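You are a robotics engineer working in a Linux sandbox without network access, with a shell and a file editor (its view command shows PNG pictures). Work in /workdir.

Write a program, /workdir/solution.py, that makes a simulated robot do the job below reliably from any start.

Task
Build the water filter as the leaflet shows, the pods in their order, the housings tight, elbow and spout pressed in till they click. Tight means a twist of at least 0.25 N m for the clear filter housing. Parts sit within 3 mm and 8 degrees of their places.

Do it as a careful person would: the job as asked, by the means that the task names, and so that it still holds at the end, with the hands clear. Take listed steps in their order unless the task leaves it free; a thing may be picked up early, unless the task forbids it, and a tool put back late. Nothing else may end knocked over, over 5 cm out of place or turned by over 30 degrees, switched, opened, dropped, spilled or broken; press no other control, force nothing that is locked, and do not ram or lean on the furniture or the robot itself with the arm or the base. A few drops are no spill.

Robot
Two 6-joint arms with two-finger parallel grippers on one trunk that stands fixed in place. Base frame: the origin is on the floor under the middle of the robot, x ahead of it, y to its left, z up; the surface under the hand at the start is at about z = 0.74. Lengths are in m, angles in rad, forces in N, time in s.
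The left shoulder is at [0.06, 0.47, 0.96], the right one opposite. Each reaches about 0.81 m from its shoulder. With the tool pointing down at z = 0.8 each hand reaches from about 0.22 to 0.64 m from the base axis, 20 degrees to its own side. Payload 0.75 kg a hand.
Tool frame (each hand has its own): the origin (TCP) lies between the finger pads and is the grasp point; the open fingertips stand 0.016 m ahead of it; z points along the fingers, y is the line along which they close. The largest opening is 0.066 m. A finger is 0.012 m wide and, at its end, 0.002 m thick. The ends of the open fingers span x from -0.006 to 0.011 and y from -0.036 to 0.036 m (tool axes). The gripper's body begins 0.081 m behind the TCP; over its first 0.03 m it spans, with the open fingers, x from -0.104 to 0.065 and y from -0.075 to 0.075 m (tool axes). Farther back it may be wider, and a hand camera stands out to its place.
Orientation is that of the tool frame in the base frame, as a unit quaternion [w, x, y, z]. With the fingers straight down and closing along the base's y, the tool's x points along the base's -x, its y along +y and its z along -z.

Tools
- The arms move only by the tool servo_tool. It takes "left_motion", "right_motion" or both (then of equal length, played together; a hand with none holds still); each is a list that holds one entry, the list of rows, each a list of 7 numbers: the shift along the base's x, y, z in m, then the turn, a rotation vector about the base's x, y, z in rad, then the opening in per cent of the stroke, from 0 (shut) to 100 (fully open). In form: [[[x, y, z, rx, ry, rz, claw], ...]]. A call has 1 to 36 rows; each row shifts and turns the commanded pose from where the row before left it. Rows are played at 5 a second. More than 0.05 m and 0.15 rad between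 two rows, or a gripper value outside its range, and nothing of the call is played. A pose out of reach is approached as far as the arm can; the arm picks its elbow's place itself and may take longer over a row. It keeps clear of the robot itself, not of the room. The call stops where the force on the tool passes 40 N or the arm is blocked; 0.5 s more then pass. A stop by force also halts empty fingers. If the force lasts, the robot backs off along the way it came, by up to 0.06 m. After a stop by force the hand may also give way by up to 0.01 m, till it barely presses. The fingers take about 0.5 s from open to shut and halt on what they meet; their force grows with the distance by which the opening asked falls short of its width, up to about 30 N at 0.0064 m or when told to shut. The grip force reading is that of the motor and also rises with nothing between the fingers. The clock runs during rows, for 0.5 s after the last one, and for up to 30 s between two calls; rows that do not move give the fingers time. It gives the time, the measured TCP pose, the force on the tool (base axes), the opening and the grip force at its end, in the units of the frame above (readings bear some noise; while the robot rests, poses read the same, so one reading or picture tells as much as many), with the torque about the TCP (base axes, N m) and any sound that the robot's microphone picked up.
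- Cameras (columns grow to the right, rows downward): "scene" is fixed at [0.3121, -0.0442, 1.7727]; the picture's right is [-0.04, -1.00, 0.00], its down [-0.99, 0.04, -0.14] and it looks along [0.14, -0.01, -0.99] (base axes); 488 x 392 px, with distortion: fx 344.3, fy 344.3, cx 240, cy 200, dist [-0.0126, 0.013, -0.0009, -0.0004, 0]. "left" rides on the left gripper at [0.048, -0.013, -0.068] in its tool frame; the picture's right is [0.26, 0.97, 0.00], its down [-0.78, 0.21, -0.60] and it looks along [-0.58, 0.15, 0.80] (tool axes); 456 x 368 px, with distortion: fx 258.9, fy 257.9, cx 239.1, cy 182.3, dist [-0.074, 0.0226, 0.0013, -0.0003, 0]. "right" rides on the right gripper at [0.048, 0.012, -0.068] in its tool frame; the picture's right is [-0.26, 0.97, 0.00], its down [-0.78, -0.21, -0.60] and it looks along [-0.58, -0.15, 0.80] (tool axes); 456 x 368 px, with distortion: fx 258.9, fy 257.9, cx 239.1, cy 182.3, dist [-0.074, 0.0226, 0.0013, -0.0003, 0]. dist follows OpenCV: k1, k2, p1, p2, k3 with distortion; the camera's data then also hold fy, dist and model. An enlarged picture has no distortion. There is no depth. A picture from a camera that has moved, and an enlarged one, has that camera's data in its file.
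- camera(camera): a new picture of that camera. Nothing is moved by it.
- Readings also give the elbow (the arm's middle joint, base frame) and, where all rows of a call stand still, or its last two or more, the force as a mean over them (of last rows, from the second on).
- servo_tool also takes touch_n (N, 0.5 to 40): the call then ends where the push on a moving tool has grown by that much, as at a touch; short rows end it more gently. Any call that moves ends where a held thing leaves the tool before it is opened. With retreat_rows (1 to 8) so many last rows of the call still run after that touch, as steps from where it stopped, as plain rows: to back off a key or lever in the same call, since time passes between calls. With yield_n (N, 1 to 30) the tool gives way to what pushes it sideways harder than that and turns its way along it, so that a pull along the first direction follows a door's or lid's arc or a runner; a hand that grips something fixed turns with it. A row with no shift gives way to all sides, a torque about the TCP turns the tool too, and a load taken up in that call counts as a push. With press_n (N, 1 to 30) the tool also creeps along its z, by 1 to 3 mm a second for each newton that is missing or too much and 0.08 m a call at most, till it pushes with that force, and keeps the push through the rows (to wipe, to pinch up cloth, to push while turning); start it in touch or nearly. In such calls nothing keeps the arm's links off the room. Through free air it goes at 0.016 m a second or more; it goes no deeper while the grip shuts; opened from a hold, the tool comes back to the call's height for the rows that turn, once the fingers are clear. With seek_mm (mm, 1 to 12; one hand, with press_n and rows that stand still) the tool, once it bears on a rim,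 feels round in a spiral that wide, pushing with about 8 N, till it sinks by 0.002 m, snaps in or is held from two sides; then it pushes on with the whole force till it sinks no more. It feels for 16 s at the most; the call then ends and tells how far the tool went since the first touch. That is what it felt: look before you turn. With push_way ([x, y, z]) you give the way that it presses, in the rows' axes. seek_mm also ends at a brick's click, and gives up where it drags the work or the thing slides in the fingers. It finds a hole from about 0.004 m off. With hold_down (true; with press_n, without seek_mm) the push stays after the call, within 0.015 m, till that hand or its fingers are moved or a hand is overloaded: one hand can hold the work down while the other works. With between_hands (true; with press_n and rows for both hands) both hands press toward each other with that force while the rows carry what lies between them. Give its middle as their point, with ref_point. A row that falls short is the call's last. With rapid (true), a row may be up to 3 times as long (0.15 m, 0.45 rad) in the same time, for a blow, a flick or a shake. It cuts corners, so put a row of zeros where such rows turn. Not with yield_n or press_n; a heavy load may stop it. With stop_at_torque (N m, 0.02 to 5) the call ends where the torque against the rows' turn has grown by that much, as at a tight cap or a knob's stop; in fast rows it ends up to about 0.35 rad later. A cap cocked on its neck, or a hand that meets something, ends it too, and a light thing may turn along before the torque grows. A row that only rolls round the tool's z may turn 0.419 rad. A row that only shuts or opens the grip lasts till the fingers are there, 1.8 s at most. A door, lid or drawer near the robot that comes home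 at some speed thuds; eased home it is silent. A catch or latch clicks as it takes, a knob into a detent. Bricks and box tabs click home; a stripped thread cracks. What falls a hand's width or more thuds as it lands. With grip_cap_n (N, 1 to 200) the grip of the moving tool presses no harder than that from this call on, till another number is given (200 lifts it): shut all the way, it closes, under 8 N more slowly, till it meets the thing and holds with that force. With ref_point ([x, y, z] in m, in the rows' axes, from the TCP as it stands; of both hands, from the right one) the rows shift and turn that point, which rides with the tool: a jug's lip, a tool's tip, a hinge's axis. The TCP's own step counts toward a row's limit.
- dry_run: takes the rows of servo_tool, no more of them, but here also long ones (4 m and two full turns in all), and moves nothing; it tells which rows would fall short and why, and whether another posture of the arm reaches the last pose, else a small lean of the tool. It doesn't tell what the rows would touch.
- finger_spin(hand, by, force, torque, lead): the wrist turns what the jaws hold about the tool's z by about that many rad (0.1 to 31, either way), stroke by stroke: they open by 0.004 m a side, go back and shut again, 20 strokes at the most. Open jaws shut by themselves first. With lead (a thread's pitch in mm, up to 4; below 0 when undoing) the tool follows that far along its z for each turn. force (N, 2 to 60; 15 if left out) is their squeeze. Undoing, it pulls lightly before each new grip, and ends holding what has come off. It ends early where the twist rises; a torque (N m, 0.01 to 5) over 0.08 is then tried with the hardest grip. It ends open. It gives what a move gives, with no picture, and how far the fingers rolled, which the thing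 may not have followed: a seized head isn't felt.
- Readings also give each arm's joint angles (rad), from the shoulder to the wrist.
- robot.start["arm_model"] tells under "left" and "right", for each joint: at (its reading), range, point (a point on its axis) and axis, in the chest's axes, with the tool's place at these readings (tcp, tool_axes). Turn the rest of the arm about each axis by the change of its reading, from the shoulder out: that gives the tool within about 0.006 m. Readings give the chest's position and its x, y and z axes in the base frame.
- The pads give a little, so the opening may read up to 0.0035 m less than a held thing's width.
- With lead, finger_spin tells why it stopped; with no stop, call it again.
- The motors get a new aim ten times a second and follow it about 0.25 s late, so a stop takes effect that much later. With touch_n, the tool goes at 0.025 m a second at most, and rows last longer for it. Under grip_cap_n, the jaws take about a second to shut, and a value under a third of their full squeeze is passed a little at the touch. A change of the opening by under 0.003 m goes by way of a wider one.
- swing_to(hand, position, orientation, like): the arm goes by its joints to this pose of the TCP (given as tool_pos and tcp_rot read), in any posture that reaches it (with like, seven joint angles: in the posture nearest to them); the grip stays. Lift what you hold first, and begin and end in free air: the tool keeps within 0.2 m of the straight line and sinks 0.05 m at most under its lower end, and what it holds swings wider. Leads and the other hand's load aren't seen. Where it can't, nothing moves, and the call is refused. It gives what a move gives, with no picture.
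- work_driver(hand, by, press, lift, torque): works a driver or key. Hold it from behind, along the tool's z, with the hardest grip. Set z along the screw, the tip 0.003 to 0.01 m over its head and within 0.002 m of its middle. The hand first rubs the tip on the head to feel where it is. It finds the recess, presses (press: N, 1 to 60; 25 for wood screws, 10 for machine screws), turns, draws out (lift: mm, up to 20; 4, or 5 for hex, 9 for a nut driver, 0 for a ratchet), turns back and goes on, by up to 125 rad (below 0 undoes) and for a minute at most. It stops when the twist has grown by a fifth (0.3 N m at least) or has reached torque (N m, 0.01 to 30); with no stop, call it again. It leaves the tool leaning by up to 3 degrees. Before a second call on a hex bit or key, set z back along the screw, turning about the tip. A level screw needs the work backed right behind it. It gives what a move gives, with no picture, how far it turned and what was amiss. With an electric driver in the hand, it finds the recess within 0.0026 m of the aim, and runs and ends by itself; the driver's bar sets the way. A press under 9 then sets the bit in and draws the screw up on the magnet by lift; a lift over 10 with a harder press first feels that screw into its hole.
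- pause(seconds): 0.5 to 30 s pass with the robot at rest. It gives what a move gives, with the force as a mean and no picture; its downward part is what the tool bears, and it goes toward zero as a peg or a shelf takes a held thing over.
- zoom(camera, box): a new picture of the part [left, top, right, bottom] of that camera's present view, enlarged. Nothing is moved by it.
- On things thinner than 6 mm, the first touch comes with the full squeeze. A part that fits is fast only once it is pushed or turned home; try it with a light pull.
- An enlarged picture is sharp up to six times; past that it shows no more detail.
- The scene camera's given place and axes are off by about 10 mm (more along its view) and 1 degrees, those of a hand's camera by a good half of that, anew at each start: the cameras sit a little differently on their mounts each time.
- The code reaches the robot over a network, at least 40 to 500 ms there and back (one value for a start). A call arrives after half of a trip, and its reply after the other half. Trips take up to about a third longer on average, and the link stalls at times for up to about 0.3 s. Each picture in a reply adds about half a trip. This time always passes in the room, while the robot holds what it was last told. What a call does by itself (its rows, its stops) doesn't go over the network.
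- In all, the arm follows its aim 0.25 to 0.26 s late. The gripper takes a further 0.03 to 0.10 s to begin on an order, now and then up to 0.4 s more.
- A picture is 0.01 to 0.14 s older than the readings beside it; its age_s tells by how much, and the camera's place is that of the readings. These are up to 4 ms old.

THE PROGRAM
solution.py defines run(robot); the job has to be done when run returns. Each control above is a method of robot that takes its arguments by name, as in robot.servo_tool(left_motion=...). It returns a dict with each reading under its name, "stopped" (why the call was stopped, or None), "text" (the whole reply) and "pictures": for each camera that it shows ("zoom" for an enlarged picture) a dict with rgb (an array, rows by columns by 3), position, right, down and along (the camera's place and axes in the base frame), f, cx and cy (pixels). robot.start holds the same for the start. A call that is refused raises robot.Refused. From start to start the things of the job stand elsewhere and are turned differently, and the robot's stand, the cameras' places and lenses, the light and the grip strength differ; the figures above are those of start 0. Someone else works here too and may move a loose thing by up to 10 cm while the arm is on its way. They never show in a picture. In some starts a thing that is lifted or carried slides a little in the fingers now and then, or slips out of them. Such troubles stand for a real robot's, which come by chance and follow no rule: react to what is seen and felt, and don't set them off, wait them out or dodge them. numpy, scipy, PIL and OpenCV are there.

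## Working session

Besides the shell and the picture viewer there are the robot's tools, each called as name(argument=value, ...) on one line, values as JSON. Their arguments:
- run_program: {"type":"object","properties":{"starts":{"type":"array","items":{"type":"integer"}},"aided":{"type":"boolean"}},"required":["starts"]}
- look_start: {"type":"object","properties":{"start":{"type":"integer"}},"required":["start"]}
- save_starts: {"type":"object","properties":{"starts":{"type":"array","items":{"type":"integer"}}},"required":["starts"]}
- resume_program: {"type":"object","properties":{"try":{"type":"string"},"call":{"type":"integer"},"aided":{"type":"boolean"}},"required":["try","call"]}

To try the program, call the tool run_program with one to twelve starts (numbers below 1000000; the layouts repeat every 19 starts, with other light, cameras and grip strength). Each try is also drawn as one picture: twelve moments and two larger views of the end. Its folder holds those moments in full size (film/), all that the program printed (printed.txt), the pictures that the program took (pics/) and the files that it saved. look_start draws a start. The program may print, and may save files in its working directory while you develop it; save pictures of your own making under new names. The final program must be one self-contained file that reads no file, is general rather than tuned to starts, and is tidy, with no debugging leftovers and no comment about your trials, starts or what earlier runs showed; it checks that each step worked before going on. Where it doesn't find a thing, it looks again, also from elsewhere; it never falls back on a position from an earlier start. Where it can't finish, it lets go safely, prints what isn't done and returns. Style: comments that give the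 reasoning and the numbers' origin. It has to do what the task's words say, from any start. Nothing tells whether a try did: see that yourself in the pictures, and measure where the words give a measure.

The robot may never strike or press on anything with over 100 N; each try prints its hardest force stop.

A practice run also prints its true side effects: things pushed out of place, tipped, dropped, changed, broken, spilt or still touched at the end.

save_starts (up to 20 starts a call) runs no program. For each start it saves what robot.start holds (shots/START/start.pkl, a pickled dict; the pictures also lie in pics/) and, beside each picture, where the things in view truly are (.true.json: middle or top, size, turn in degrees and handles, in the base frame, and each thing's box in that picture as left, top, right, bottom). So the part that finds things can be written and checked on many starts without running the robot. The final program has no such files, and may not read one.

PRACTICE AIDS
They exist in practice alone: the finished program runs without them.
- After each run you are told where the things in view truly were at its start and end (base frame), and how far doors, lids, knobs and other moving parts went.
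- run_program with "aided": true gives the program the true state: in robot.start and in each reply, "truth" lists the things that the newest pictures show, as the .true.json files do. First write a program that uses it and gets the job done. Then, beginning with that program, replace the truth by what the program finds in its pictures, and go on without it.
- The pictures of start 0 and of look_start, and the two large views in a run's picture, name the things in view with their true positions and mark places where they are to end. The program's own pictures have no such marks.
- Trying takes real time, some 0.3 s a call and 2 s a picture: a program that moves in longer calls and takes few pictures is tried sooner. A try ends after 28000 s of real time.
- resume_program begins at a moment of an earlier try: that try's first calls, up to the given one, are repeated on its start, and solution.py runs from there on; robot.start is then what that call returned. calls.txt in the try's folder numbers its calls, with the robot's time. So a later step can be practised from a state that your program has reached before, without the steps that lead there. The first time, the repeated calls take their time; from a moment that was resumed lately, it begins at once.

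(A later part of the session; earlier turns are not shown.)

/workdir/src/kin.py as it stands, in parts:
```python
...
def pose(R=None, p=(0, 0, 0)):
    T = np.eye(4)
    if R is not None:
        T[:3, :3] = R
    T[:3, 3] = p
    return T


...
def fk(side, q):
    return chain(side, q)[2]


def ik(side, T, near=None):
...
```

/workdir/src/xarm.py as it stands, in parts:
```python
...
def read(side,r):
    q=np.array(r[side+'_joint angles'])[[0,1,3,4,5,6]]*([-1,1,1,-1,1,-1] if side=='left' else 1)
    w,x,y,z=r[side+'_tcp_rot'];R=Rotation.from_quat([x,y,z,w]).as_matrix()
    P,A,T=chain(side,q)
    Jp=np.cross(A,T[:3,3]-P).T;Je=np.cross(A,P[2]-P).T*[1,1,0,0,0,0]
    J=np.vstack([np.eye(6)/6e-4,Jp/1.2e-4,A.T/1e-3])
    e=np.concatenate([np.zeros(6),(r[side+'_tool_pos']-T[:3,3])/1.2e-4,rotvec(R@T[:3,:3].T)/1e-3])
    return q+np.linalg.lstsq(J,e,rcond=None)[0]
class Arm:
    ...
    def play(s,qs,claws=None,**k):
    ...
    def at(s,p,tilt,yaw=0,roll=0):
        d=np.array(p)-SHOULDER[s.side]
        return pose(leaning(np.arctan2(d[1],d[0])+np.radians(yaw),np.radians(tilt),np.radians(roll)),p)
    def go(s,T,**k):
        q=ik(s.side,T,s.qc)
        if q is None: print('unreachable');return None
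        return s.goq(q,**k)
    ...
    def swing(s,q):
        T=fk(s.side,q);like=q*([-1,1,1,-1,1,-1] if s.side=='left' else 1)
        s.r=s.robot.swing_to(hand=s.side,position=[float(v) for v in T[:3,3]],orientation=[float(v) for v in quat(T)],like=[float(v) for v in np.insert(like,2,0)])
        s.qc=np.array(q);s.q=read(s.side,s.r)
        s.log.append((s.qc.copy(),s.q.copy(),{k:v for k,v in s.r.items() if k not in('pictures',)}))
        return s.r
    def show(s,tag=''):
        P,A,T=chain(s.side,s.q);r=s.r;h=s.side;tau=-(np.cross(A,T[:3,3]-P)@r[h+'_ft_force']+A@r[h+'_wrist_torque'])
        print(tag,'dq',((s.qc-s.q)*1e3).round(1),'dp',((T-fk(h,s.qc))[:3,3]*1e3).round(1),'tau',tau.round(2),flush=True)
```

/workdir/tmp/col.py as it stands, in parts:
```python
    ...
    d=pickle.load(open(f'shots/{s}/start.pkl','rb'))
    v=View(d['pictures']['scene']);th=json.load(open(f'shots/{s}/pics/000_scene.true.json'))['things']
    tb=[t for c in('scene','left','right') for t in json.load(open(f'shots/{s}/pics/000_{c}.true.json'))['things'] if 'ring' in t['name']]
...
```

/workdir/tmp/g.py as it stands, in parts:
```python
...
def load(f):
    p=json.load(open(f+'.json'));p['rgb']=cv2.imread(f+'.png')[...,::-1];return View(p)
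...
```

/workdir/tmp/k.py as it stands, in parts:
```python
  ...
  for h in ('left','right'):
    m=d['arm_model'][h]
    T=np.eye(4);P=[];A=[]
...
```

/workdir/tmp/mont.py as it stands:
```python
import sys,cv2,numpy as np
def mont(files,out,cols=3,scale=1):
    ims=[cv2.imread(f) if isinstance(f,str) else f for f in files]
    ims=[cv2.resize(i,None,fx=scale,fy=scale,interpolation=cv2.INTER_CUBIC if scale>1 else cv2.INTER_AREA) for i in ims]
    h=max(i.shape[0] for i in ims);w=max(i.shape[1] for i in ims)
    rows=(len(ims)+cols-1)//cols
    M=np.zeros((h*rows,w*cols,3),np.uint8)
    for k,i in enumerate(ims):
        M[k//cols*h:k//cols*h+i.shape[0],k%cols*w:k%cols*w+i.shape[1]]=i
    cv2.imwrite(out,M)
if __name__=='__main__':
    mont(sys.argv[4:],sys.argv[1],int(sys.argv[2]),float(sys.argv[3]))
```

```bash
cd /workdir && cat > solution.py <<'E'
import sys;sys.path.insert(0,'/workdir/src')
from xarm import *
def run(robot):
    sys.stdout=open('log.txt','w')
    b=Arm(robot,'left');b.go(b.at([0.35,0.55,1.05],20))
    a=Arm(robot,'right');out={}
    T0=a.at([0.55,-0.05,0.91],35);q0=ik('right',T0)
    a.swing(q0);a.play([q0])
    for j in(5,4):
        a.log=[];q=a.qc.copy()
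        for i in range(1,31):a.play([q+np.eye(6)[j]*.0013*i])
        out[j]=a.log
    rng=np.random.default_rng(0)
    for name,up in(('re',[.025,.025,.012,0,0]),('re2',[.04,.04,.02,.01,0,0])):
        a.log=[]
        for i in range(10):
            d=rng.normal(size=3)*[.002,.002,0]
            a.play([ik('right',pose(None,d+[0,0,u])@T0) for u in up])
        out[name]=a.log
    a.log=[]
    for i in range(1,16):a.play([ik('right',pose(None,d+[0,0,-.002*i])@T0)])
    out['down']=a.log
    pickle.dump(out,open('out.pkl','wb'))
E
cat > tmp/tau.py <<'E'
import sys,glob;sys.path.insert(0,'src')
from xarm import *
o=pickle.load(open(sorted(glob.glob('runs/*/out.pkl'))[-1],'rb'))
for k,L in o.items():
    print(k)
    D=np.array([np.r_[qc-q,(fk('right',q)-fk('right',qc))[:3,3]] for qc,q,r in L])*1e3
    for j in range(9):print(j,' '.join('%.1f'%v for v in D[:,j]))
E
```

```text
(no output)
```

run_program(starts=[0])

```text
start 0: the program ran to its end; ended at 98 s after 98 calls; force stops 0; side effects: none; picture: runs/008_start0/film.png
truly, at the start (base frame, m): red sealing ring middle [0.34, 0.17, 0.762], turned -90.0 degrees; steel core tube middle [0.48, -0.265, 0.809], turned -90.0 degrees; blue end cap middle [0.408, 0.05, 0.76], turned -2.0 degrees; red sealing ring middle [0.34, 0.08, 0.762], turned -90.0 degrees; steel core tube middle [0.533, -0.265, 0.809], turned -90.0 degrees; blue end cap middle [0.661, -0.091, 0.748], turned 107.0 degrees; red sealing ring middle [0.34, -0.01, 0.762], turned -90.0 degrees; steel core tube middle [0.586, -0.265, 0.809], turned -90.0 degrees; blue end cap middle [0.422, 0.187, 0.76], turned -47.0 degrees; white cartridge middle [0.454, -0.207, 0.792], turned -115.0 degrees; black cartridge middle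 [0.651, -0.282, 0.78], turned -22.0 degrees; orange mineral pod middle [0.415, -0.039, 0.762], turned -53.0 degrees; green mineral pod middle [0.411, -0.136, 0.762], turned 149.0 degrees; yellow mineral pod middle [0.401, -0.272, 0.762], turned 3.0 degrees; purple mineral pod middle [0.32, -0.266, 0.762], turned -38.0 degrees; clear filter housing middle [0.709, 0.08, 0.796], turned -21.0 degrees
truly, at the end (base frame, m): red sealing ring middle [0.34, 0.17, 0.762], turned -90.0 degrees; steel core tube middle [0.48, -0.265, 0.809], turned -90.0 degrees; blue end cap middle [0.408, 0.05, 0.76], turned -2.0 degrees; red sealing ring middle [0.34, 0.08, 0.762], turned -90.0 degrees; steel core tube middle [0.533, -0.265, 0.809], turned -90.0 degrees; blue end cap middle [0.661, -0.091, 0.748], turned 107.0 degrees; red sealing ring middle [0.34, -0.01, 0.762], turned -90.0 degrees; steel core tube middle [0.586, -0.265, 0.809], turned -90.0 degrees; blue end cap middle [0.422, 0.187, 0.76], turned -47.0 degrees; black cartridge middle [0.651, -0.282, 0.78], turned -22.0 degrees; orange mineral pod middle [0.415, -0.039, 0.762], turned -53.0 degrees; green mineral pod middle [0.411, -0.136, 0.762], turned 149.0 degrees; purple mineral pod middle [0.32, -0.266, 0.762], turned -38.0 degrees; clear filter housing middle [0.709, 0.08, 0.796], turned -21.0 degrees; clear filter housing middle [0.528, 0.238, 0.808], turned 178.0 degrees; clear filter housing middle [0.711, 0.203, 0.795], turned -96.0 degrees
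```

```bash
cd /workdir && python tmp/tau.py
```

```text
5
0 -2.2 -2.1 -2.0 -1.6 -1.5 -1.5 -1.6 -1.5 -1.5 -1.5 -1.4 -1.4 -1.3 -1.3 -1.2 -1.2 -1.4 -1.3 -1.3 -1.1 -1.1 -0.9 -0.9 -0.9 -0.8 -0.8 -0.8 -0.8 -0.8 -0.7
1 -8.6 -8.7 -8.9 -14.0 -14.2 -14.4 -14.4 -14.5 -14.5 -14.6 -15.1 -15.5 -15.5 -15.5 -15.7 -15.7 -15.9 -15.8 -15.9 -16.0 -16.1 -15.6 -15.8 -15.9 -15.8 -16.0 -16.1 -16.1 -16.2 -16.4
2 -14.3 -14.2 -14.1 -9.5 -8.9 -8.6 -8.7 -8.5 -8.5 -8.3 -7.3 -7.1 -7.1 -7.1 -7.0 -7.0 -7.2 -7.3 -7.9 -7.9 -7.9 -9.0 -9.0 -9.0 -9.1 -9.1 -9.1 -9.1 -9.2 -9.1
3 -3.3 -3.3 -3.2 -0.2 -0.1 -0.2 0.1 0.1 0.1 0.1 -1.8 -1.8 -2.1 -2.1 -2.1 -2.0 -3.5 -3.4 -3.4 -3.8 -3.8 -1.9 -1.9 -1.9 -2.0 -2.0 -2.0 -2.0 -2.0 -2.0
4 -5.9 -5.8 -5.7 -9.6 -9.9 -9.7 -9.3 -9.2 -9.2 -9.1 -9.8 -9.8 -9.7 -9.7 -9.6 -9.7 -7.5 -7.5 -6.1 -6.1 -6.1 -3.7 -3.6 -3.6 -4.0 -3.9 -3.9 -3.9 -3.8 -3.7
5 3.1 4.4 5.8 0.1 1.4 2.7 4.2 5.5 6.8 8.1 5.5 6.8 8.1 9.4 10.7 11.7 11.8 13.1 14.4 15.1 16.4 0.3 1.6 2.9 4.2 5.5 6.8 8.1 9.4 10.8
6 -5.0 -4.9 -4.8 -4.3 -4.1 -4.1 -4.0 -4.0 -4.0 -3.9 -4.0 -3.9 -3.9 -3.9 -3.9 -3.9 -3.8 -3.8 -3.7 -3.7 -3.7 -3.4 -3.4 -3.4 -3.4 -3.4 -3.4 -3.4 -3.4 -3.3
7 -1.8 -1.9 -1.9 -2.3 -2.2 -2.2 -2.2 -2.2 -2.2 -2.1 -1.9 -1.9 -1.9 -1.9 -1.9 -2.0 -1.5 -1.6 -1.5 -1.6 -1.6 -1.8 -1.8 -1.8 -1.9 -1.9 -1.9 -1.9 -1.9 -1.9
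8 -12.0 -12.0 -12.1 -13.9 -13.8 -13.8 -13.8 -13.8 -13.8 -13.8 -13.8 -13.9 -13.9 -13.9 -14.0 -14.0 -13.9 -13.9 -14.1 -14.2 -14.2 -14.1 -14.2 -14.3 -14.3 -14.4 -14.5 -14.5 -14.6 -14.6
4
0 -1.0 -1.0 -1.0 -0.9 -1.0 -0.9 -0.9 -0.9 -0.9 -0.7 -0.8 -0.8 -0.8 -0.9 -0.8 -0.9 -0.9 -0.9 -0.9 -0.9 -0.9 -1.0 -1.0 -1.2 -1.2 -1.2 -1.3 -1.4 -1.4 -1.6
1 -16.9 -16.9 -16.9 -16.9 -17.0 -16.6 -16.6 -16.8 -16.8 -17.9 -18.0 -18.0 -18.0 -17.9 -17.8 -17.8 -17.8 -17.9 -18.0 -18.0 -18.0 -18.0 -18.0 -17.9 -17.8 -17.8 -17.8 -17.7 -18.1 -18.0
2 -8.5 -8.5 -8.5 -8.6 -8.8 -9.2 -9.2 -9.2 -9.2 -7.3 -7.2 -7.2 -7.2 -7.4 -7.8 -7.7 -7.7 -7.7 -7.5 -7.5 -7.5 -7.4 -7.7 -7.3 -7.3 -7.3 -7.2 -7.6 -6.4 -6.3
3 3.2 3.2 3.2 3.2 3.2 3.2 3.2 3.2 3.2 3.2 3.2 3.2 2.9 2.8 3.2 3.1 3.1 3.1 3.2 3.2 3.2 3.2 3.2 3.1 3.1 3.1 3.1 3.1 2.9 3.1
4 -8.4 -7.1 -5.8 -4.5 -3.3 -7.6 -6.3 -4.9 -3.6 -8.9 -7.5 -6.2 -4.8 -3.6 -7.8 -6.5 -5.2 -3.9 -9.4 -8.1 -6.8 -5.4 -4.2 -11.8 -10.5 -9.2 -7.8 -15.0 -16.2 -14.5
5 1.9 1.9 1.9 1.9 1.9 1.0 1.0 1.0 1.0 0.9 0.9 0.9 0.8 0.8 0.9 0.9 0.9 0.9 1.1 1.1 1.1 1.1 1.1 1.3 1.3 1.3 1.3 1.2 1.0 1.1
6 -3.5 -3.4 -3.2 -3.0 -2.9 -3.5 -3.3 -3.2 -3.0 -3.3 -3.2 -3.0 -2.8 -2.8 -3.3 -3.2 -3.0 -2.9 -3.5 -3.4 -3.2 -3.1 -3.0 -3.9 -3.8 -3.6 -3.5 -4.5 -4.5 -4.3
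7 -2.7 -2.6 -2.4 -2.4 -2.2 -2.8 -2.7 -2.5 -2.4 -2.8 -2.6 -2.5 -2.3 -2.1 -2.8 -2.5 -2.4 -2.3 -2.8 -2.7 -2.6 -2.3 -2.3 -2.9 -2.8 -2.7 -2.4 -3.3 -3.2 -2.9
8 -15.2 -15.0 -14.9 -14.8 -14.8 -15.2 -15.0 -15.0 -14.8 -15.4 -15.2 -15.1 -14.9 -14.8 -15.4 -15.1 -15.0 -14.9 -15.5 -15.3 -15.2 -15.1 -15.0 -15.6 -15.3 -15.2 -15.1 -15.8 -15.7 -15.4
re
0 -2.2 -3.5 -2.1 -0.3 2.1 -2.7 -1.1 -8.5 -5.5 -2.2
1 -17.8 -19.9 -14.1 -15.9 -18.9 -11.0 -11.7 -15.0 -13.6 -20.1
2 8.3 12.1 12.8 4.9 12.9 8.0 9.2 4.8 7.4 8.8
3 3.4 4.7 3.3 2.2 3.9 5.2 3.6 6.6 3.4 2.1
4 -22.1 -22.1 -23.4 -20.6 -23.5 -22.8 -22.5 -19.9 -20.4 -21.6
5 -8.4 -7.5 -5.8 -2.8 -1.8 -6.4 -3.9 -8.0 -3.1 -0.5
6 -2.6 -2.5 -1.8 -2.3 -0.1 -2.5 -1.8 -5.3 -3.8 -2.7
7 -1.0 0.1 -0.3 -2.1 -2.6 -0.7 -1.2 1.6 0.8 -0.8
8 -10.6 -10.4 -6.6 -10.6 -9.6 -6.4 -6.4 -10.0 -8.1 -11.8
re2
0 -1.3 -3.9 -2.0 -8.8 -2.6 3.4 -2.4 1.2 2.2 -6.9
1 -13.3 -16.2 -12.0 -10.8 -10.8 -11.0 -10.5 -13.0 -13.7 -12.4
2 10.4 14.7 7.7 8.6 6.8 4.9 6.6 12.7 11.2 12.2
3 3.2 5.5 3.7 4.6 2.6 0.6 5.5 2.0 2.7 4.5
4 -23.0 -23.8 -21.3 -21.7 -21.0 -17.3 -21.4 -24.4 -22.2 -23.5
5 -0.5 -4.3 -1.5 -7.6 0.3 2.0 -5.9 1.0 1.2 -5.9
6 -1.8 -2.1 -2.2 -4.9 -2.7 -0.2 -2.5 -0.6 -0.1 -3.7
7 -1.0 0.5 -0.9 2.5 -0.6 -3.2 -1.0 -1.8 -2.5 1.9
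8 -7.0 -7.2 -7.0 -5.9 -6.6 -7.0 -6.5 -6.0 -6.8 -5.7
down
0 -7.0 -6.9 -6.8 -6.7 -6.7 -6.7 -6.5 -6.7 -6.6 -6.5 -6.3 -6.3 -6.0 -6.3 -6.2
1 -12.2 -11.8 -13.7 -11.5 -11.9 -11.3 -10.6 -12.5 -12.2 -14.9 -12.9 -11.3 -10.6 -14.1 -12.8
2 8.0 9.1 11.6 6.1 8.9 8.5 6.4 9.1 10.4 11.0 7.0 7.9 5.4 7.4 10.3
3 4.4 4.4 4.4 4.5 4.7 4.7 4.9 4.9 4.9 5.0 4.8 4.8 4.7 5.1 4.8
4 -23.8 -22.1 -23.2 -21.1 -21.2 -21.1 -20.4 -22.1 -23.7 -24.8 -19.3 -21.0 -18.9 -21.5 -23.0
5 -5.7 -6.0 -6.0 -5.8 -6.0 -6.1 -5.7 -5.7 -5.8 -5.9 -6.2 -6.3 -5.5 -5.3 -5.6
6 -4.6 -4.1 -3.8 -4.5 -4.0 -4.0 -4.2 -4.1 -4.0 -4.1 -4.0 -4.0 -4.1 -4.3 -3.9
7 1.3 1.6 1.8 1.1 1.5 1.5 1.1 1.4 1.4 1.2 1.1 1.2 0.9 0.8 1.2
8 -7.3 -6.4 -6.8 -7.4 -6.5 -6.3 -6.5 -6.9 -6.4 -8.0 -7.7 -6.5 -6.8 -8.5 -6.7
```

```bash
cd /workdir
mkdir -p parts exp && cat > build.py <<'E'
import sys,glob
src='\n\n'.join(open(f).read().rstrip('\n')+'\n' for f in sorted(glob.glob('/workdir/parts/*.py')))
open('/workdir/tmp/sol.py','w').write(src)
for f in sys.argv[1:]:src+='\n\n'+open(f).read()
compile(src,'solution.py','exec')
open('/workdir/solution.py','w').write(src)
E
cat > parts/10_maths.py <<'E'
"""Builds the three-stage water filter with two arms."""
import cv2
import numpy as np
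from scipy.optimize import least_squares
from scipy.spatial import ConvexHull
from scipy.spatial.transform import Rotation

X, Y, Z = np.eye(3)
MM = 1e-3
DEG = np.pi / 180


class Setback(Exception):
    """A step went wrong; the caller looks again and has another go."""


# ---------------------------------------------------------------- poses
# A pose is a 4x4 matrix. All helpers also take stacks of their arguments.

def norm(v):
    return np.sqrt(np.sum(np.square(v), -1))


def unit(v):
    v = np.asarray(v, float)
    return v / (norm(v)[..., None] + 1e-12)


def wrap(angle):
    return (angle + np.pi) % (2 * np.pi) - np.pi


def rot(vector):
    vector = np.asarray(vector, float)
    return Rotation.from_rotvec(vector.reshape(-1, 3)).as_matrix().reshape(vector.shape + (3,))


def rotvec(R):
    return Rotation.from_matrix(R[..., :3, :3]).as_rotvec()


def pose(R=np.eye(3), p=(0, 0, 0)):
    T = np.zeros(np.broadcast_shapes(np.shape(R)[:-2], np.shape(p)[:-1]) + (4, 4))
    T[..., :3, :3], T[..., :3, 3], T[..., 3, 3] = R, p, 1
    return T


def shift(p):
    return pose(p=p)


def turn(axis, angle):
    return pose(rot(np.multiply.outer(angle, axis)))


def inv(T):
    R = np.swapaxes(T[..., :3, :3], -1, -2)
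    return pose(R, -(R @ T[..., :3, 3:])[..., 0])


def apply(T, points):
    origin = T[:3, 3] if T.ndim == 2 else T[..., None, :3, 3]
    return np.asarray(points, float) @ np.swapaxes(T[..., :3, :3], -1, -2) + origin


def nudged(T, step):
    """T shifted by step[:3] and turned about its own origin by step[3:], in base axes."""
    step = np.asarray(step, float)
    return pose(rot(step[..., 3:]) @ T[..., :3, :3], T[..., :3, 3] + step[..., :3])


def step_between(A, B):
    return np.concatenate([(B - A)[..., :3, 3], rotvec(B @ inv(A))], -1)


def swivel(T, point, vector):
    """T turned by a rotation vector about a point."""
    return shift(point) @ pose(rot(vector)) @ shift(-np.asarray(point)) @ T


def angle_between(a, b):
    return np.arctan2(norm(np.cross(a, b)), np.sum(a * b, -1))


def arc(a, b):
    """The shortest rotation vector that takes direction a to direction b."""
    axis = np.cross(a, b)
    return (unit(axis) if norm(axis) > 1e-9 else X) * angle_between(a, b)


def along(axis, p=(0, 0, 0)):
    """A pose at p whose z is the given axis."""
    return pose(rot(arc(Z, unit(axis))), p)


def leaning(heading, tilt, roll=0.0):
    """Tool pose whose fingers point down, raised by tilt toward the heading."""
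    return turn(Z, heading) @ turn(Y, np.pi - np.asarray(tilt)) @ turn(Z, roll)


def grid(*axes):
    return np.stack(np.meshgrid(*axes, indexing="ij"), -1).reshape(-1, len(axes))
E
cat > parts/40_arm.py <<'E'
# ---------------------------------------------------------------- arms
# Link lengths and joint ranges are those of robot.start["arm_model"]. The joints
# turn about z, y, y, z, y, z; with all at zero the arm points straight up.
UPPER_ARM = np.array([0.05955, 0.0, 0.3])
FOREARM, HAND = 0.3, 0.1998
JOINT_LOW = np.array([-3.054, -1.815, 0.035, -3.054, -1.832, -3.054])
JOINT_HIGH = np.array([3.054, 1.221, 3.106, 3.054, 2.199, 3.054])
# How far a joint trails its command because of friction, and how far the shoulder
# and the elbow droop per metre of overhang (rad; command minus reading in free air).
FRICTION = np.array([4, 14, 9, 3, 3, 4]) * 1e-3
DROOP = np.array([0, 36, 22, 0, 0, 0]) * 1e-3
STROKE = 0.066


class Arm:
    """One arm: its geometry, the errors of its readings, and moves that allow for friction.

    Joint vectors are always in terms of the readings; poses are true ones.
    """

    def __init__(self, robot, side):
        self.robot, self.side = robot, side
        self.sign = 1 if side == "left" else -1
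        self.shoulder = np.array([0.06, 0.47 * self.sign, 0.96])
        self.mirror = np.array([-1, 1, 1, -1, 1, -1]) if side == "left" else np.ones(6)
        self.base_error, self.joint_error, self.mount_error = np.zeros(3), np.zeros(6), np.zeros(6)
        self.take_readings(robot.start)
        self.aim = self.q.copy()      # what the motors were last told
        self.goal = self.q.copy()     # where that was meant to bring the joints
        self.drag = np.zeros(6)       # the way each joint last moved, -1 to 1
        self.trim = np.zeros(6)       # learnt remainder between aim and goal
        self.opening = STROKE
        self.load = None

    def take_readings(self, reply):
        def get(name):
            return np.array(reply[f"{self.side}_{name}"], float)
        # Angles come rounded to 1 mrad, the tool's place to 0.1 mm: merge the two.
        q = np.delete(get("joint angles"), 2) * self.mirror
        told = pose(Rotation.from_quat(np.roll(get("tcp_rot"), -1)).as_matrix(), get("tool_pos"))
        weight = np.repeat([5.0, 0.6], 3)
        J = self.jacobian(q) * weight[:, None]
        miss = step_between(self.links(q)[2], told) * weight
        self.q = q + np.linalg.solve(J.T @ J + np.eye(6), J.T @ miss)
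        self.width, self.torque, self.force = float(get("grip_width")), get("wrist_torque"), get("ft_force")
        self.reply = reply

    def links(self, q):
        """Elbow, wrist and tool pose of a faultless arm."""
        q = np.moveaxis(np.asarray(q, float), -1, 0)
        elbow = shift(self.shoulder) @ turn(Z, q[0]) @ turn(Y, q[1]) @ shift(UPPER_ARM)
        wrist = elbow @ turn(Y, q[2]) @ shift(FOREARM * Z)
        tool = wrist @ turn(Z, q[3]) @ turn(Y, q[4]) @ turn(Z, q[5]) @ shift(HAND * Z)
        return elbow[..., :3, 3], wrist[..., :3, 3], tool

    def jacobian(self, q):
        return step_between(self.links(q)[2], self.links(q + 1e-5 * np.eye(6))[2]).T / 1e-5

    def tool(self, q=None):
        return shift(self.base_error) @ self.links((self.q if q is None else q) + self.joint_error)[2]

    def postures(self, T):
        """Both wrist postures that reach T, elbow up; NaN where T is out of reach."""
        x, y, z = np.moveaxis(T[..., :3, 3] - HAND * T[..., :3, 2] - self.shoulder - self.base_error, -1, 0)
        upper, kink = norm(UPPER_ARM), np.arctan2(UPPER_ARM[0], UPPER_ARM[2])
        cosine = (x * x + y * y + z * z - upper ** 2 - FOREARM ** 2) / (2 * upper * FOREARM)
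        bend = np.arccos(np.clip(cosine, -1, 1))
        q1, q3 = np.arctan2(y, x), bend + kink
        q2 = (np.arctan2(np.hypot(x, y), z) - kink
              - np.arctan2(FOREARM * np.sin(bend), upper + FOREARM * np.cos(bend)))
        M = inv(turn(Z, q1) @ turn(Y, q2 + q3)) @ T
        q4, q6 = np.arctan2(M[..., 1, 2], M[..., 0, 2]), np.arctan2(M[..., 2, 1], -M[..., 2, 0])
        q5 = np.arccos(np.clip(M[..., 2, 2], -1, 1))
        both = np.stack([np.stack([q1, q2, q3, q4, q5, q6], -1),
                         np.stack([q1, q2, q3, q4 + np.pi, -q5, q6 + np.pi], -1)])
        return np.where((np.abs(cosine) < 1)[..., None], wrap(both - self.joint_error), np.nan)

    def follow(self, poses, q=None):
        """The joint path through the poses that keeps the wrist's posture, or None."""
        q, path = self.goal if q is None else q, []
        for both in np.swapaxes(self.postures(np.asarray(poses)), 0, 1):
            change = min(wrap(both - q), key=norm)
            q = q + change
            if not np.all((q > JOINT_LOW) & (q < JOINT_HIGH)):
                return None
            path.append(q)
        return np.array(path)

    def send(self, aims, **options):
        """Plays joint aims as rows; tells whether all of them were played."""
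        poses = self.links(np.vstack([self.aim, aims]))[2]
        rows = []
        for step in step_between(poses[:-1], poses[1:]):
            parts = int(max(norm(step[:3]) / 0.049, norm(step[3:]) / 0.148)) + 1
            rows += [[*(step / parts).tolist(), float(100 * self.opening / STROKE)]] * parts
        for first in range(0, len(rows), 36):
            motion = {f"{self.side}_motion": [rows[first:first + 36]]}
            self.take_readings(self.robot.servo_tool(**motion, **options))
            if self.reply["stopped"]:
                self.aim, self.goal, self.drag = self.q.copy(), self.q.copy(), np.zeros(6)
                return False
        self.aim = aims[-1]
        return True

    def lead(self, q):
        """The aim that brings the joints to q."""
        elbow, _, tool = self.links(q)
        centre = apply(tool, -0.1 * Z)
        overhang = np.array([0, norm((centre - self.shoulder)[:2]), norm((centre - elbow)[:2]), 0, 0, 0])
        return q - DROOP * overhang + FRICTION * self.drag + self.trim

    def play(self, path, **options):
        aims = []
        for q in path:
            self.drag = np.clip(self.drag + (q - self.goal) / 1.5e-3, -1, 1)
            self.goal = q
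            aims.append(self.lead(q))
        return self.send(np.array(aims), **options)

    def travel(self, *stops, pace=0.11):
        """Goes straight in joint space from stop to stop, easing in and out."""
        stops = np.vstack([self.goal, *stops])
        lengths = norm(np.diff(stops, axis=0) * [1.4, 1.4, 1.1, 0.8, 0.9, 0.7])
        marks = np.r_[0, np.cumsum(lengths + 1e-9)]
        where = eased(int(marks[-1] / pace) + 2) * marks[-1]
        return self.play(np.stack([np.interp(where, marks, joint) for joint in stops.T], -1))

    def line(self, T, speed):
        """The joint path that takes the tool straight to T at about that speed (m/s)."""
        start = self.tool(self.goal)
        step = step_between(start, T)
        rows = int(max(norm(step[:3]), 0.12 * norm(step[3:])) * 5 / speed) + 2
        path = self.follow(nudged(start, np.outer(eased(rows), step)))
        if path is None:
            raise Setback("out of reach")
        return path

    def slide(self, T, speed=0.06, **options):
        return self.play(self.line(T, speed), **options)

    def settle(self, T, way=-Z, within=0.8 * MM, tries=5):
        """Brings the tool to T in free air, ready to go on along way.

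        Friction is repeatable only if every joint arrives from a known side, so each
        try backs off by a few millimetres, comes again and learns what is left over.
        """
        path = self.line(T, 0.1)
        q = path[-1]
        rates = np.linalg.lstsq(self.jacobian(q), np.r_[way, 0, 0, 0], rcond=1e-3)[0]
        run_up = np.where(rates < -0.15, -1, 1) * np.array([5, 9, 7, 9, 9, 14]) * 1e-3
        path = path - np.outer(eased(len(path)), run_up)
        for _ in range(tries):
            self.play([*path, q - run_up, q - run_up / 3, q, q])
            self.trim = np.clip(self.trim + q - self.q, -0.06, 0.06)
            miss = step_between(self.tool(), T)
            if norm(miss[:3] * [1, 1, 0.6]) < within and norm(miss[3:]) < 0.02:
                break
            path = [q - run_up]
        self.goal = self.q.copy()

    def grip(self, opening, **options):
        self.opening = float(np.clip(opening, 0, STROKE))
        self.send(np.array([self.aim] * 2), **options)


def eased(rows):
    """Fractions of a move, row by row, that start and end gently."""
    t = np.arange(1, rows + 1) / rows
    return t - 0.6 * np.sin(2 * np.pi * t) / (2 * np.pi)
E
cat > exp/base.py <<'E'
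import sys,pickle
np.set_printoptions(precision=1,suppress=True,linewidth=170)
ST=[np.array([.54807,-.0301+k*.09,.7817]) for k in(1,0,-1)]
class Lab:
    def __init__(s,robot):
        sys.stdout=open('log.txt','w',buffering=1)
        s.robot=robot;s.A={h:Arm(robot,h) for h in('left','right')};s.n=0;s.pics=[]
        C=pickle.load(open('/workdir/tmp/c7.pkl','rb'))
        for h,a in s.A.items():
            x=C[h];a.joint_error=x[:6];a.base_error=x[12:];a.mount_error=np.r_[x[9:12],x[6:9]]
            if a.width<.06:a.opening=0
    def best(s,a,T):
        b=a.postures(T);return min(b,key=lambda q:abs(q[3])+abs(q[5]))
    def at(s,a,p,tilt,yaw=0,roll=0,heading=None):
        d=np.array(p)-a.shoulder
        return shift(p)@leaning(np.arctan2(d[1],d[0])+yaw*DEG if heading is None else heading*DEG,tilt*DEG,roll*DEG)
    def high(s,T,z=.97):
        U=T.copy();U[2,3]=max(z,U[2,3]);return U
    def over(s,a,T,z=.97):
        def up(T):
            U=s.high(T,z)
            for k in range(30):
                q=s.best(a,U)
                if q[2]>.4:return q
                U=shift(-.005*unit((U[:3,3]-a.shoulder)*[1,1,0]))@U
        a.travel(up(a.tool(a.goal)),up(T),s.best(a,T))
        if np.abs(a.q-a.goal).max()>.08:print('OFF',a.q*1e3,a.goal*1e3)
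    def park(s,a):
        s.over(a,s.at(a,[.40,.36*a.sign-.03,.96],35,heading=-62*a.sign))
    def cam(s,a):
        R=np.array([[.2567,-.7751,-.5774],[.9665,.206,.1532],[0,-.5974,.802]]);p=np.array([.0475,-.012,-.0677])
        if a.sign<0:R=np.diag([1,-1,1])@R@np.diag([-1,1,1]);p=p*[1,-1,1]
        return a.tool()@pose(R,p)
    def shot(s,h,tag,p=None,size=.12):
        if p is None:r=s.robot.camera(camera=h);pic=r['pictures'][h]
        else:
            if h=='scene':
                c=s.robot.start['pictures'].get('scene') or s.robot.camera(camera='scene')['pictures']['scene'];T=pose(np.array([c['right'],c['down'],c['along']]).T,c['position']);f,cx,cy,W,H=344,240,200,488,392
            else:T=s.cam(s.A[h]);f,cx,cy,W,H=258,239,182,456,368
            v=apply(inv(T),p);u=np.array([cx,cy])+f*v[:2]/v[2];w=min(f*size/2/v[2],200);u=np.clip(u,[w,w*.8],[W-w,H-w*.8])
            r=s.robot.zoom(camera=h,box=[int(u[0]-w),int(u[1]-w*.8),int(u[0]+w),int(u[1]+w*.8)]);pic=r['pictures']['zoom']
        im=np.asarray(pic['rgb'],np.uint8)[...,::-1].copy()
        if h!='scene':im=im[::-1,::-1].copy()
        cv2.putText(im,tag,(5,20),0,.7,(0,255,255),2);cv2.imwrite('x%03d.png'%s.n,im);s.n+=1
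        t=r.get('truth');s.truth=t['things'] if isinstance(t,dict) else t
        s.pics.append((h,tag,pic,{k:(a.q.copy(),a.width) for k,a in s.A.items()},s.truth));pickle.dump(s.pics[-1],open('p%03d.pkl'%(s.n-1),'wb'))
    def true(s,name,p):
        L=[t for t in s.truth if name in t['name']]
        if not L:print('   no truth for',name);return None
        t=min(L,key=lambda t:norm(np.array(t['centre'])-p));print('   true',name,(np.array(t['centre'])-p)*1e3,'tilt',t['tilt'],'yaw',t['yaw']);return np.array(t['centre'])
    def show(s,a,tag,T=None):
        T=a.tool(a.goal) if T is None else T
        extra=[l for l in a.reply['text'].split('\n') if not l.startswith(('left_','right_','chest','time_s','left joints','right joints'))]
        print(tag,'t',a.reply.get('time_s'),'miss',step_between(T,a.tool())*1e3,'w %.1f'%(a.width*1e3),'F',a.force,'M',a.torque*100,a.reply['stopped'] or '',*extra)
    def pick(s,a,T,opening=STROKE,back=.05,**k):
        way=T[:3,2];U=shift(-back*way)@T;a.opening=opening
        s.over(a,U);a.settle(shift(-.03*way)@T,way);s.show(a,'settled',shift(-.03*way)@T);a.slide(T);s.show(a,'at',T);a.grip(0,**k);s.show(a,'gripped',T)
E
cat > exp/e1.py <<'E'
def run(robot):
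    L=Lab(robot);l,r=L.A['left'],L.A['right'];L.park(l)
    def job(name,c,hold,tilt,deep,goal,entry,lift,push,heading=None,opening=STROKE,size=.14,z=.97):
        c=np.array(c);T=L.at(r,c+hold*Z,tilt,heading=heading)@shift([-.003,0,-deep])
        print('==',name);L.pick(r,T,opening);L.shot('right',name+' grip');L.true(name,c)
        G=inv(T)@shift(c)
        r.slide(shift(lift*Z)@T);L.show(r,'lifted');L.shot('right',name+' lifted');L.true(name,(r.tool()@G)[:3,3])
        P=L.at(r,goal+hold*Z,tilt)@shift([-.003,0,-deep])
        L.over(r,shift((entry+.025)*Z)@P,z);H=shift((entry+.006)*Z)@P;r.settle(H);L.show(r,'hover',H)
        L.shot('right',name+' hover');L.shot('left',name+' hover',goal+entry*Z*.6,size);t=L.true(name,goal+(entry+.006)*Z)
        d=goal+(entry+.006)*Z-t
        if norm(d[:2])>.0012 and norm(d)<.012:P=shift(d)@P;H=shift(d)@H;r.settle(H);L.show(r,'hover',H)
        for h in([entry-.004,entry/2] if entry>.012 else [])+[.001]+push:
            r.slide(shift(h*Z)@P,.04);L.show(r,'down %.0f'%(h*1e3),P)
        L.shot('left',name+' down',goal,size);L.true(name,goal)
        r.slide(P);r.grip(r.width+.014);L.show(r,'open',P);r.slide(shift(-.04*P[:3,2]+.01*Z)@P)
        L.shot('left',name+' left',goal,size);L.true(name,goal)
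    job('ring',[.34,-.01,.762],0,30,.012,ST[2]+.002*Z,.014,.04,[-.005],heading=0)
    job('tube',[.48,-.265,.8095],.03,30,.006,ST[2]+.0475*Z,.018,.04,[-.008,-.016,-.03],opening=.035,size=.18,z=1.0)
    job('orange',[.415,-.039,.762],.002,30,.008,ST[2]+.024*Z,.087,.04,[-.006],size=.18)
E
python build.py exp/base.py exp/e1.py
```

```text
(no output)
```

run_program(starts=[0], aided=true)

```text
start 0: the program ran to its end; ended at 96 s after 72 calls; force stops 0; side effects: none; picture: runs/009_start0/film.png
truly, at the start (base frame, m): red sealing ring middle [0.34, 0.17, 0.762], turned -90.0 degrees; steel core tube middle [0.48, -0.265, 0.809], turned -90.0 degrees; blue end cap middle [0.408, 0.05, 0.76], turned -2.0 degrees; red sealing ring middle [0.34, 0.08, 0.762], turned -90.0 degrees; steel core tube middle [0.533, -0.265, 0.809], turned -90.0 degrees; blue end cap middle [0.661, -0.091, 0.748], turned 107.0 degrees; red sealing ring middle [0.34, -0.01, 0.762], turned -90.0 degrees; steel core tube middle [0.586, -0.265, 0.809], turned -90.0 degrees; blue end cap middle [0.422, 0.187, 0.76], turned -47.0 degrees; white cartridge middle [0.454, -0.207, 0.792], turned -115.0 degrees; black cartridge middle [0.651, -0.282, 0.78], turned -22.0 degrees; orange mineral pod middle [0.415, -0.039, 0.762], turned -53.0 degrees; green mineral pod middle [0.411, -0.136, 0.762], turned 149.0 degrees; yellow mineral pod middle [0.401, -0.272, 0.762], turned 3.0 degrees; purple mineral pod middle [0.32, -0.266, 0.762], turned -38.0 degrees; clear filter housing middle [0.709, 0.08, 0.796], turned -21.0 degrees
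truly, at the end (base frame, m): red sealing ring middle [0.34, 0.17, 0.762], turned -90.0 degrees; steel core tube middle [0.545, -0.12, 0.834], turned -74.0 degrees; blue end cap middle [0.408, 0.05, 0.76], turned -2.0 degrees; red sealing ring middle [0.34, 0.08, 0.762], turned -90.0 degrees; steel core tube middle [0.533, -0.265, 0.809], turned -90.0 degrees; blue end cap middle [0.661, -0.091, 0.748], turned 107.0 degrees; red sealing ring middle [0.548, -0.12, 0.784], turned -54.0 degrees; steel core tube middle [0.586, -0.265, 0.809], turned -90.0 degrees; blue end cap middle [0.422, 0.187, 0.76], turned -47.0 degrees; white cartridge middle [0.454, -0.207, 0.792], turned -115.0 degrees; black cartridge middle [0.651, -0.282, 0.78], turned -22.0 degrees; orange mineral pod middle [0.547, -0.12, 0.806], turned -67.0 degrees; green mineral pod middle [0.411, -0.136, 0.762], turned 149.0 degrees; purple mineral pod middle [0.32, -0.266, 0.762], turned -38.0 degrees; clear filter housing middle [0.709, 0.08, 0.796], turned -21.0 degrees; clear filter housing middle [0.528, 0.238, 0.808], turned 178.0 degrees
```

```bash
cd /workdir && d=$(ls -d runs/* | tail -1); tr -s ' ' < $d/log.txt; python tmp/mont.py tmp/a.png 6 0.66 $d/x*.png
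```

```text
== ring
settled t 11.3 miss [ 0.4 -0.5 -0.5 -0.9 0.4 -3.6] w 65.9 F [-1.6 -7.5 2.2] M [5. 6. 6.] 
at t 12.6 miss [-0.1 -1. 0. 1.4 4.8 -0. ] w 65.9 F [-3.8 -6.7 1.8] M [-10. 7. -9.] 
gripped t 13.8 miss [ 0.8 -0.2 -0.1 4. -0.5 -0. ] w 54.9 F [-2.8 -5. 1.6] M [ 6. -2. 7.] 
 true ring [1. 1. 1.] tilt 1 yaw -90.0
lifted t 15.5 miss [0.9 0.4 2.2 4. 1.1 1.4] w 54.9 F [ 1.2 3.2 -3.4] M [-6. -3. -4.] 
 true ring [0.1 1.6 0.8] tilt 1 yaw -90.0
hover t 23.9 miss [ 0.5 -0.4 0.8 0.6 -2.5 6. ] w 54.9 F [ 1.6 -0.5 2.2] M [-9. 4. 9.] 
 true ring [-0.1 -0.9 1.3] tilt 1 yaw -54.0
down 10 t 25.2 miss [-0.2 0. 11.3 1.6 -0.5 2.2] w 54.9 F [ 0.8 -0.5 2.3] M [-3. 9. 4.] 
down 7 t 26.2 miss [-0.3 0.3 8.2 0.9 -1.7 3.4] w 54.9 F [ 1.3 -1. 3.1] M [-2. 9. 0.] 
down 1 t 27.2 miss [-0.3 0.7 4.5 2.2 -3.5 3.7] w 54.9 F [ 0.6 -0.6 4.9] M [-16. 10. -4.] 
down -5 t 28.1 miss [ 0.8 1.4 4.3 6.5 -9.8 3.9] w 54.9 F [-3. -2.7 10.6] M [-31. 8. -8.] 
 true ring [0.9 1.1 5.3] tilt 1 yaw -54.0
open t 30.4 miss [-0.8 0.7 4.4 1.1 -1.7 3. ] w 65.9 F [ 3.2 2.4 -1.6] M [-6. -1. 8.] 
 true ring [-0.1 0.1 0.3] tilt 0 yaw -54.0
== tube
settled t 39.6 miss [-0.1 0.1 0.1 4.2 -1.1 5.2] w 35.0 F [-4.2 -3. 1.3] M [-5. 8. 2.] 
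at t 41.0 miss [-1.1 2.2 -0.2 0.4 -3. 12.4] w 35.0 F [-5.6 -3.5 1.5] M [-1. 11. 1.] 
gripped t 42.2 miss [-0.4 2.8 0.4 3.2 -1.3 19.4] w 8.6 F [-3.9 -3.2 0.8] M [ -9. -11. -3.] 
 true tube [-1. 2. 0.5] tilt 2 yaw -90.0
lifted t 43.9 miss [ 0.6 1. 2.3 -4.2 -6.6 10.5] w 8.6 F [ 0.3 -0.5 -4.7] M [ 8. -4. 1.] 
 true tube [-0.8 0.2 -0.8] tilt 0 yaw -84.0
hover t 51.7 miss [ 0.7 0. -0.1 1.6 -3.2 1.2] w 8.6 F [ 0.3 -0.9 1.8] M [ -1. -13. 8.] 
 true tube [ 0.9 0.1 -1.2] tilt 0 yaw -75.0
down 14 t 53.0 miss [-0. 0. 14.9 3.2 -1.2 -0.5] w 8.6 F [1.2 0.8 2.4] M [-9. 3. 2.] 
down 9 t 54.0 miss [ 0.1 0.3 9.1 2.7 0.2 -0.8] w 8.6 F [1.8 0.6 2.2] M [-8. 6. 2.] 
down 1 t 55.2 miss [ 0.8 1. 4.6 6.4 -5.7 -0.5] w 8.6 F [2.6 0. 6. ] M [-12. 11. 1.] 
down -8 t 56.3 miss [ 3.1 2.7 4.4 17.8 -21.5 -0.5] w 8.6 F [-0.6 -0.5 9.4] M [-11. 9. 3.] 
down -16 t 57.5 miss [ 5.7 4.8 4.1 29. -36.9 -0.6] w 8.6 F [ 0.6 -0.6 12.2] M [-9. 10. 2.] 
down -30 t 58.7 miss [ 8.1 6.1 -3.5 35.7 -48. 0.4] w 8.6 F [ 0. -0.8 16.2] M [-15. 10. 6.] 
 true tube [4.9 4.1 3.8] tilt 7 yaw -71.0
open t 61.1 miss [ 0.1 0.9 1.3 1.2 2.3 -2. ] w 22.4 F [ 0.9 0.3 -3.4] M [ 4. -9. 0.] 
 true tube [-0.1 0.1 3.8] tilt 0 yaw -71.0
== orange
settled t 74.4 miss [-0.7 -0.8 -0.5 -5.2 2.4 5.1] w 65.9 F [-4.3 -5.6 1.3] M [-2. -6. 9.] 
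at t 75.8 miss [-2.2 0.2 -0.6 -2.6 3.8 8.3] w 65.9 F [-4.9 -4.7 2.5] M [-9. 6. -1.] 
gripped t 77.5 miss [-1.4 1.2 -0.3 1.5 1.6 7.5] w 37.4 F [-4.1 -5.8 2.4] M [10. -1. -7.] 
 true orange [0. 1. 0.] tilt 0 yaw -52.0
lifted t 79.1 miss [-0.7 -0. -1.2 -8.2 1.4 2.7] w 37.4 F [ 0.5 -0.8 -5.1] M [12. -3. 1.] 
 true orange [0.7 0.1 1.2] tilt 0 yaw -53.0
hover t 85.7 miss [-0.4 0.4 -0.2 1.4 1.4 2.6] w 37.4 F [1.7 0.7 2.3] M [-8. 8. 4.] 
 true orange [-0.1 0.1 0.3] tilt 0 yaw -68.0
down 83 t 87.1 miss [ 0.1 -0.1 83.6 -0.7 -1.6 -0.3] w 37.4 F [0.4 0.5 2. ] M [-3. 10. 4.] 
down 44 t 88.8 miss [-0.9 -0.6 44.5 0.2 -1.1 -0.6] w 37.4 F [0.4 0.2 2.3] M [-7. 8. 3.] 
down 1 t 90.8 miss [-1.3 -0.1 1.9 -1.3 3.4 2. ] w 37.4 F [0.9 0.5 1.6] M [-4. 12. -1.] 
down -6 t 91.9 miss [ 0.4 1.4 -0. 6.5 -7.4 3.5] w 37.4 F [0.6 0.2 6.4] M [-13. 13. -2.] 
 true orange [0.9 1.1 0.3] tilt 1 yaw -67.0
open t 94.5 miss [-1.9 0.6 0.6 -1.8 1.4 11.9] w 51.5 F [ 0.1 0.3 -0.1] M [-1. 8. 2.] 
 true orange [-1.1 0.1 0.3] tilt 0 yaw -67.0
```

View /workdir/tmp/a.png

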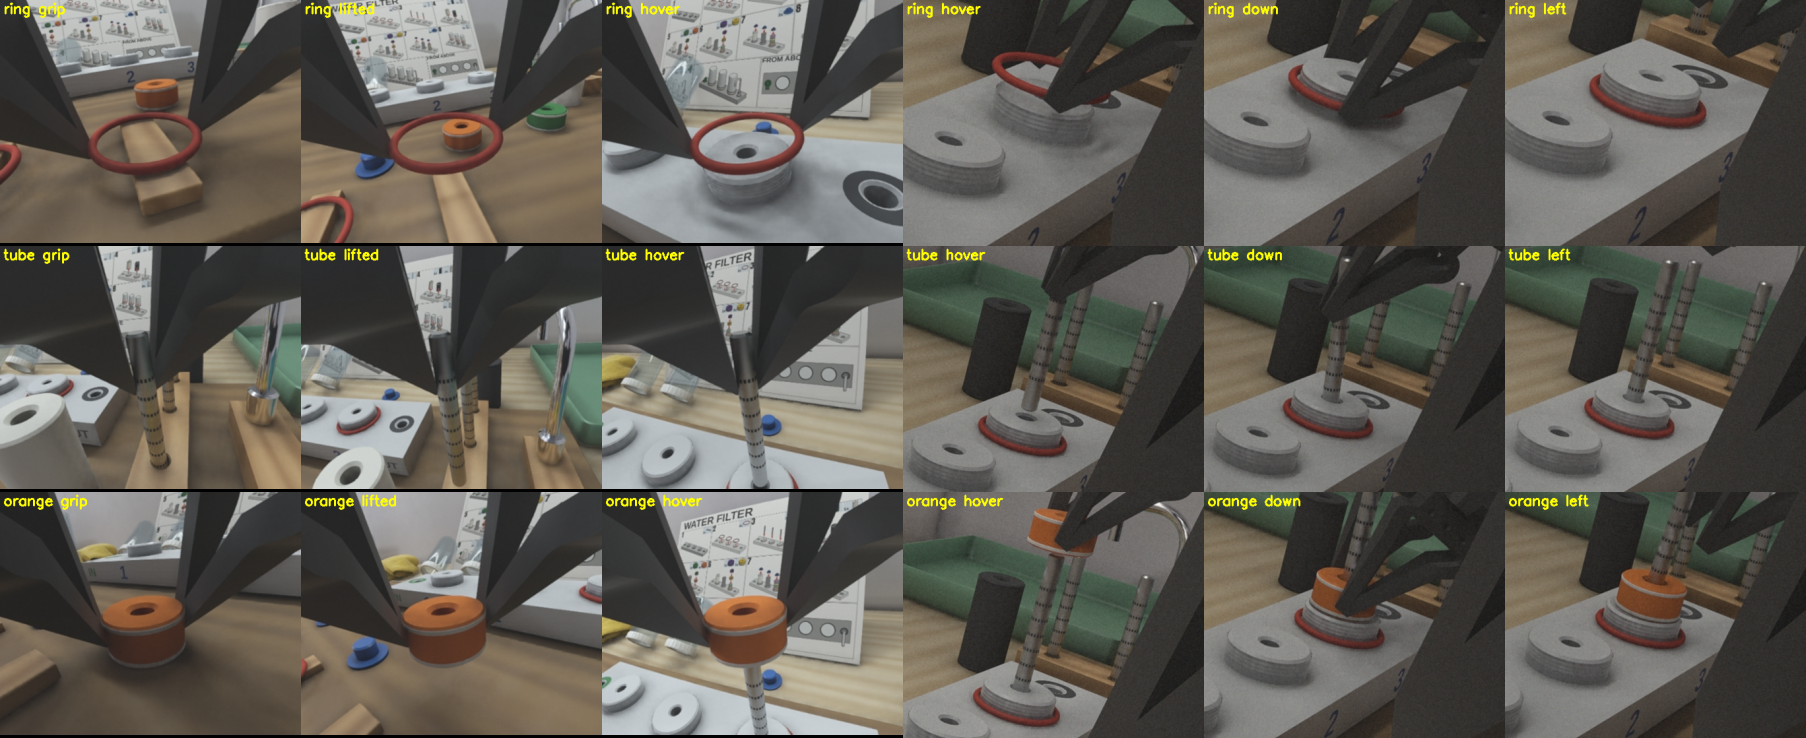

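```bash
cd /workdir
cat >> exp/base.py <<'E'
    def job(L,r,name,c,hold,tilt,deep,goal,entry,lift,push,heading=None,opening=STROKE,size=.14,z=.97,lean=np.zeros(3),keep=False,yaw=0):
        o='left' if r.side=='right' else 'right'
        c=np.array(c);T=L.at(r,c+hold*Z,tilt,heading=heading)@shift([-.003,0,-deep])
        print('==',name);L.pick(r,T,opening)
        G=inv(T)@shift(c)
        r.slide(shift(lift*Z)@T);L.show(r,'lifted');L.shot(r.side,name+' lifted');L.true(name,(r.tool()@G)[:3,3])
        P=L.at(r,goal+hold*Z,tilt,yaw)@shift([-.003,0,-deep])
        L.over(r,shift((entry+.025)*Z)@P,z);H=shift((entry+.006)*Z+lean)@P;r.settle(H);L.show(r,'hover',H)
        L.shot(r.side,name+' hover');L.shot(o,name+' hover',goal+entry*Z*.6,size);t=L.true(name,goal+(entry+.006)*Z+lean)
        d=goal+(entry+.006)*Z+lean-t
        if norm(d[:2])>.0012 and norm(d)<.012:P=shift(d)@P;H=shift(d)@H;r.settle(H);L.show(r,'hover',H)
        for h in[entry-.006,.001]+push:
            r.slide(shift(h*Z+lean*(h>.002))@P,.04);L.show(r,'down %.0f'%(h*1e3),P)
        L.shot(o,name+' down',goal,size);L.true(name,goal)
        if keep:return P
        r.slide(P);r.grip(r.width+.014);L.show(r,'open',P);r.slide(shift(-.04*P[:3,2]+.01*Z)@P)
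        L.shot(o,name+' left',goal,size);L.true(name,goal)
E
cat > exp/e2.py <<'E'
def run(robot):
    L=Lab(robot);l,r=L.A['left'],L.A['right'];L.park(r)
    S=ST[0]
    L.job(l,'ring',[.34,.17,.762],0,30,.013,S+.002*Z,.014,.04,[],heading=0);L.park(l)
    L.job(r,'tube',[.48,-.265,.8095],.03,48,.006,S+.0515*Z,.014,.04,[-.003],opening=.035,size=.18,z=1.0)
    t=L.true('tube',S+.0515*Z);lean=2.1*(t-S)*[1,1,0]
    L.job(r,'white',[.454,-.207,.792],.025,48,.008,S+.054*Z,.089,.04,[-.004],size=.2,z=1.0,lean=lean);L.park(r)
    L.job(l,'cap',[.422,.187,.76],.003,25,.011,S+.102*Z,.009,.04,[-.004,-.012,-.025],size=.08,opening=.045)
    L.job(l,'housing',[.528,.238,.8085],.04,30,.008,S+.0605*Z,.106,.04,[],size=.22,z=1.04,keep=True,yaw=30)
E
python build.py exp/base.py exp/e2.py
```

```text
(no output)
```

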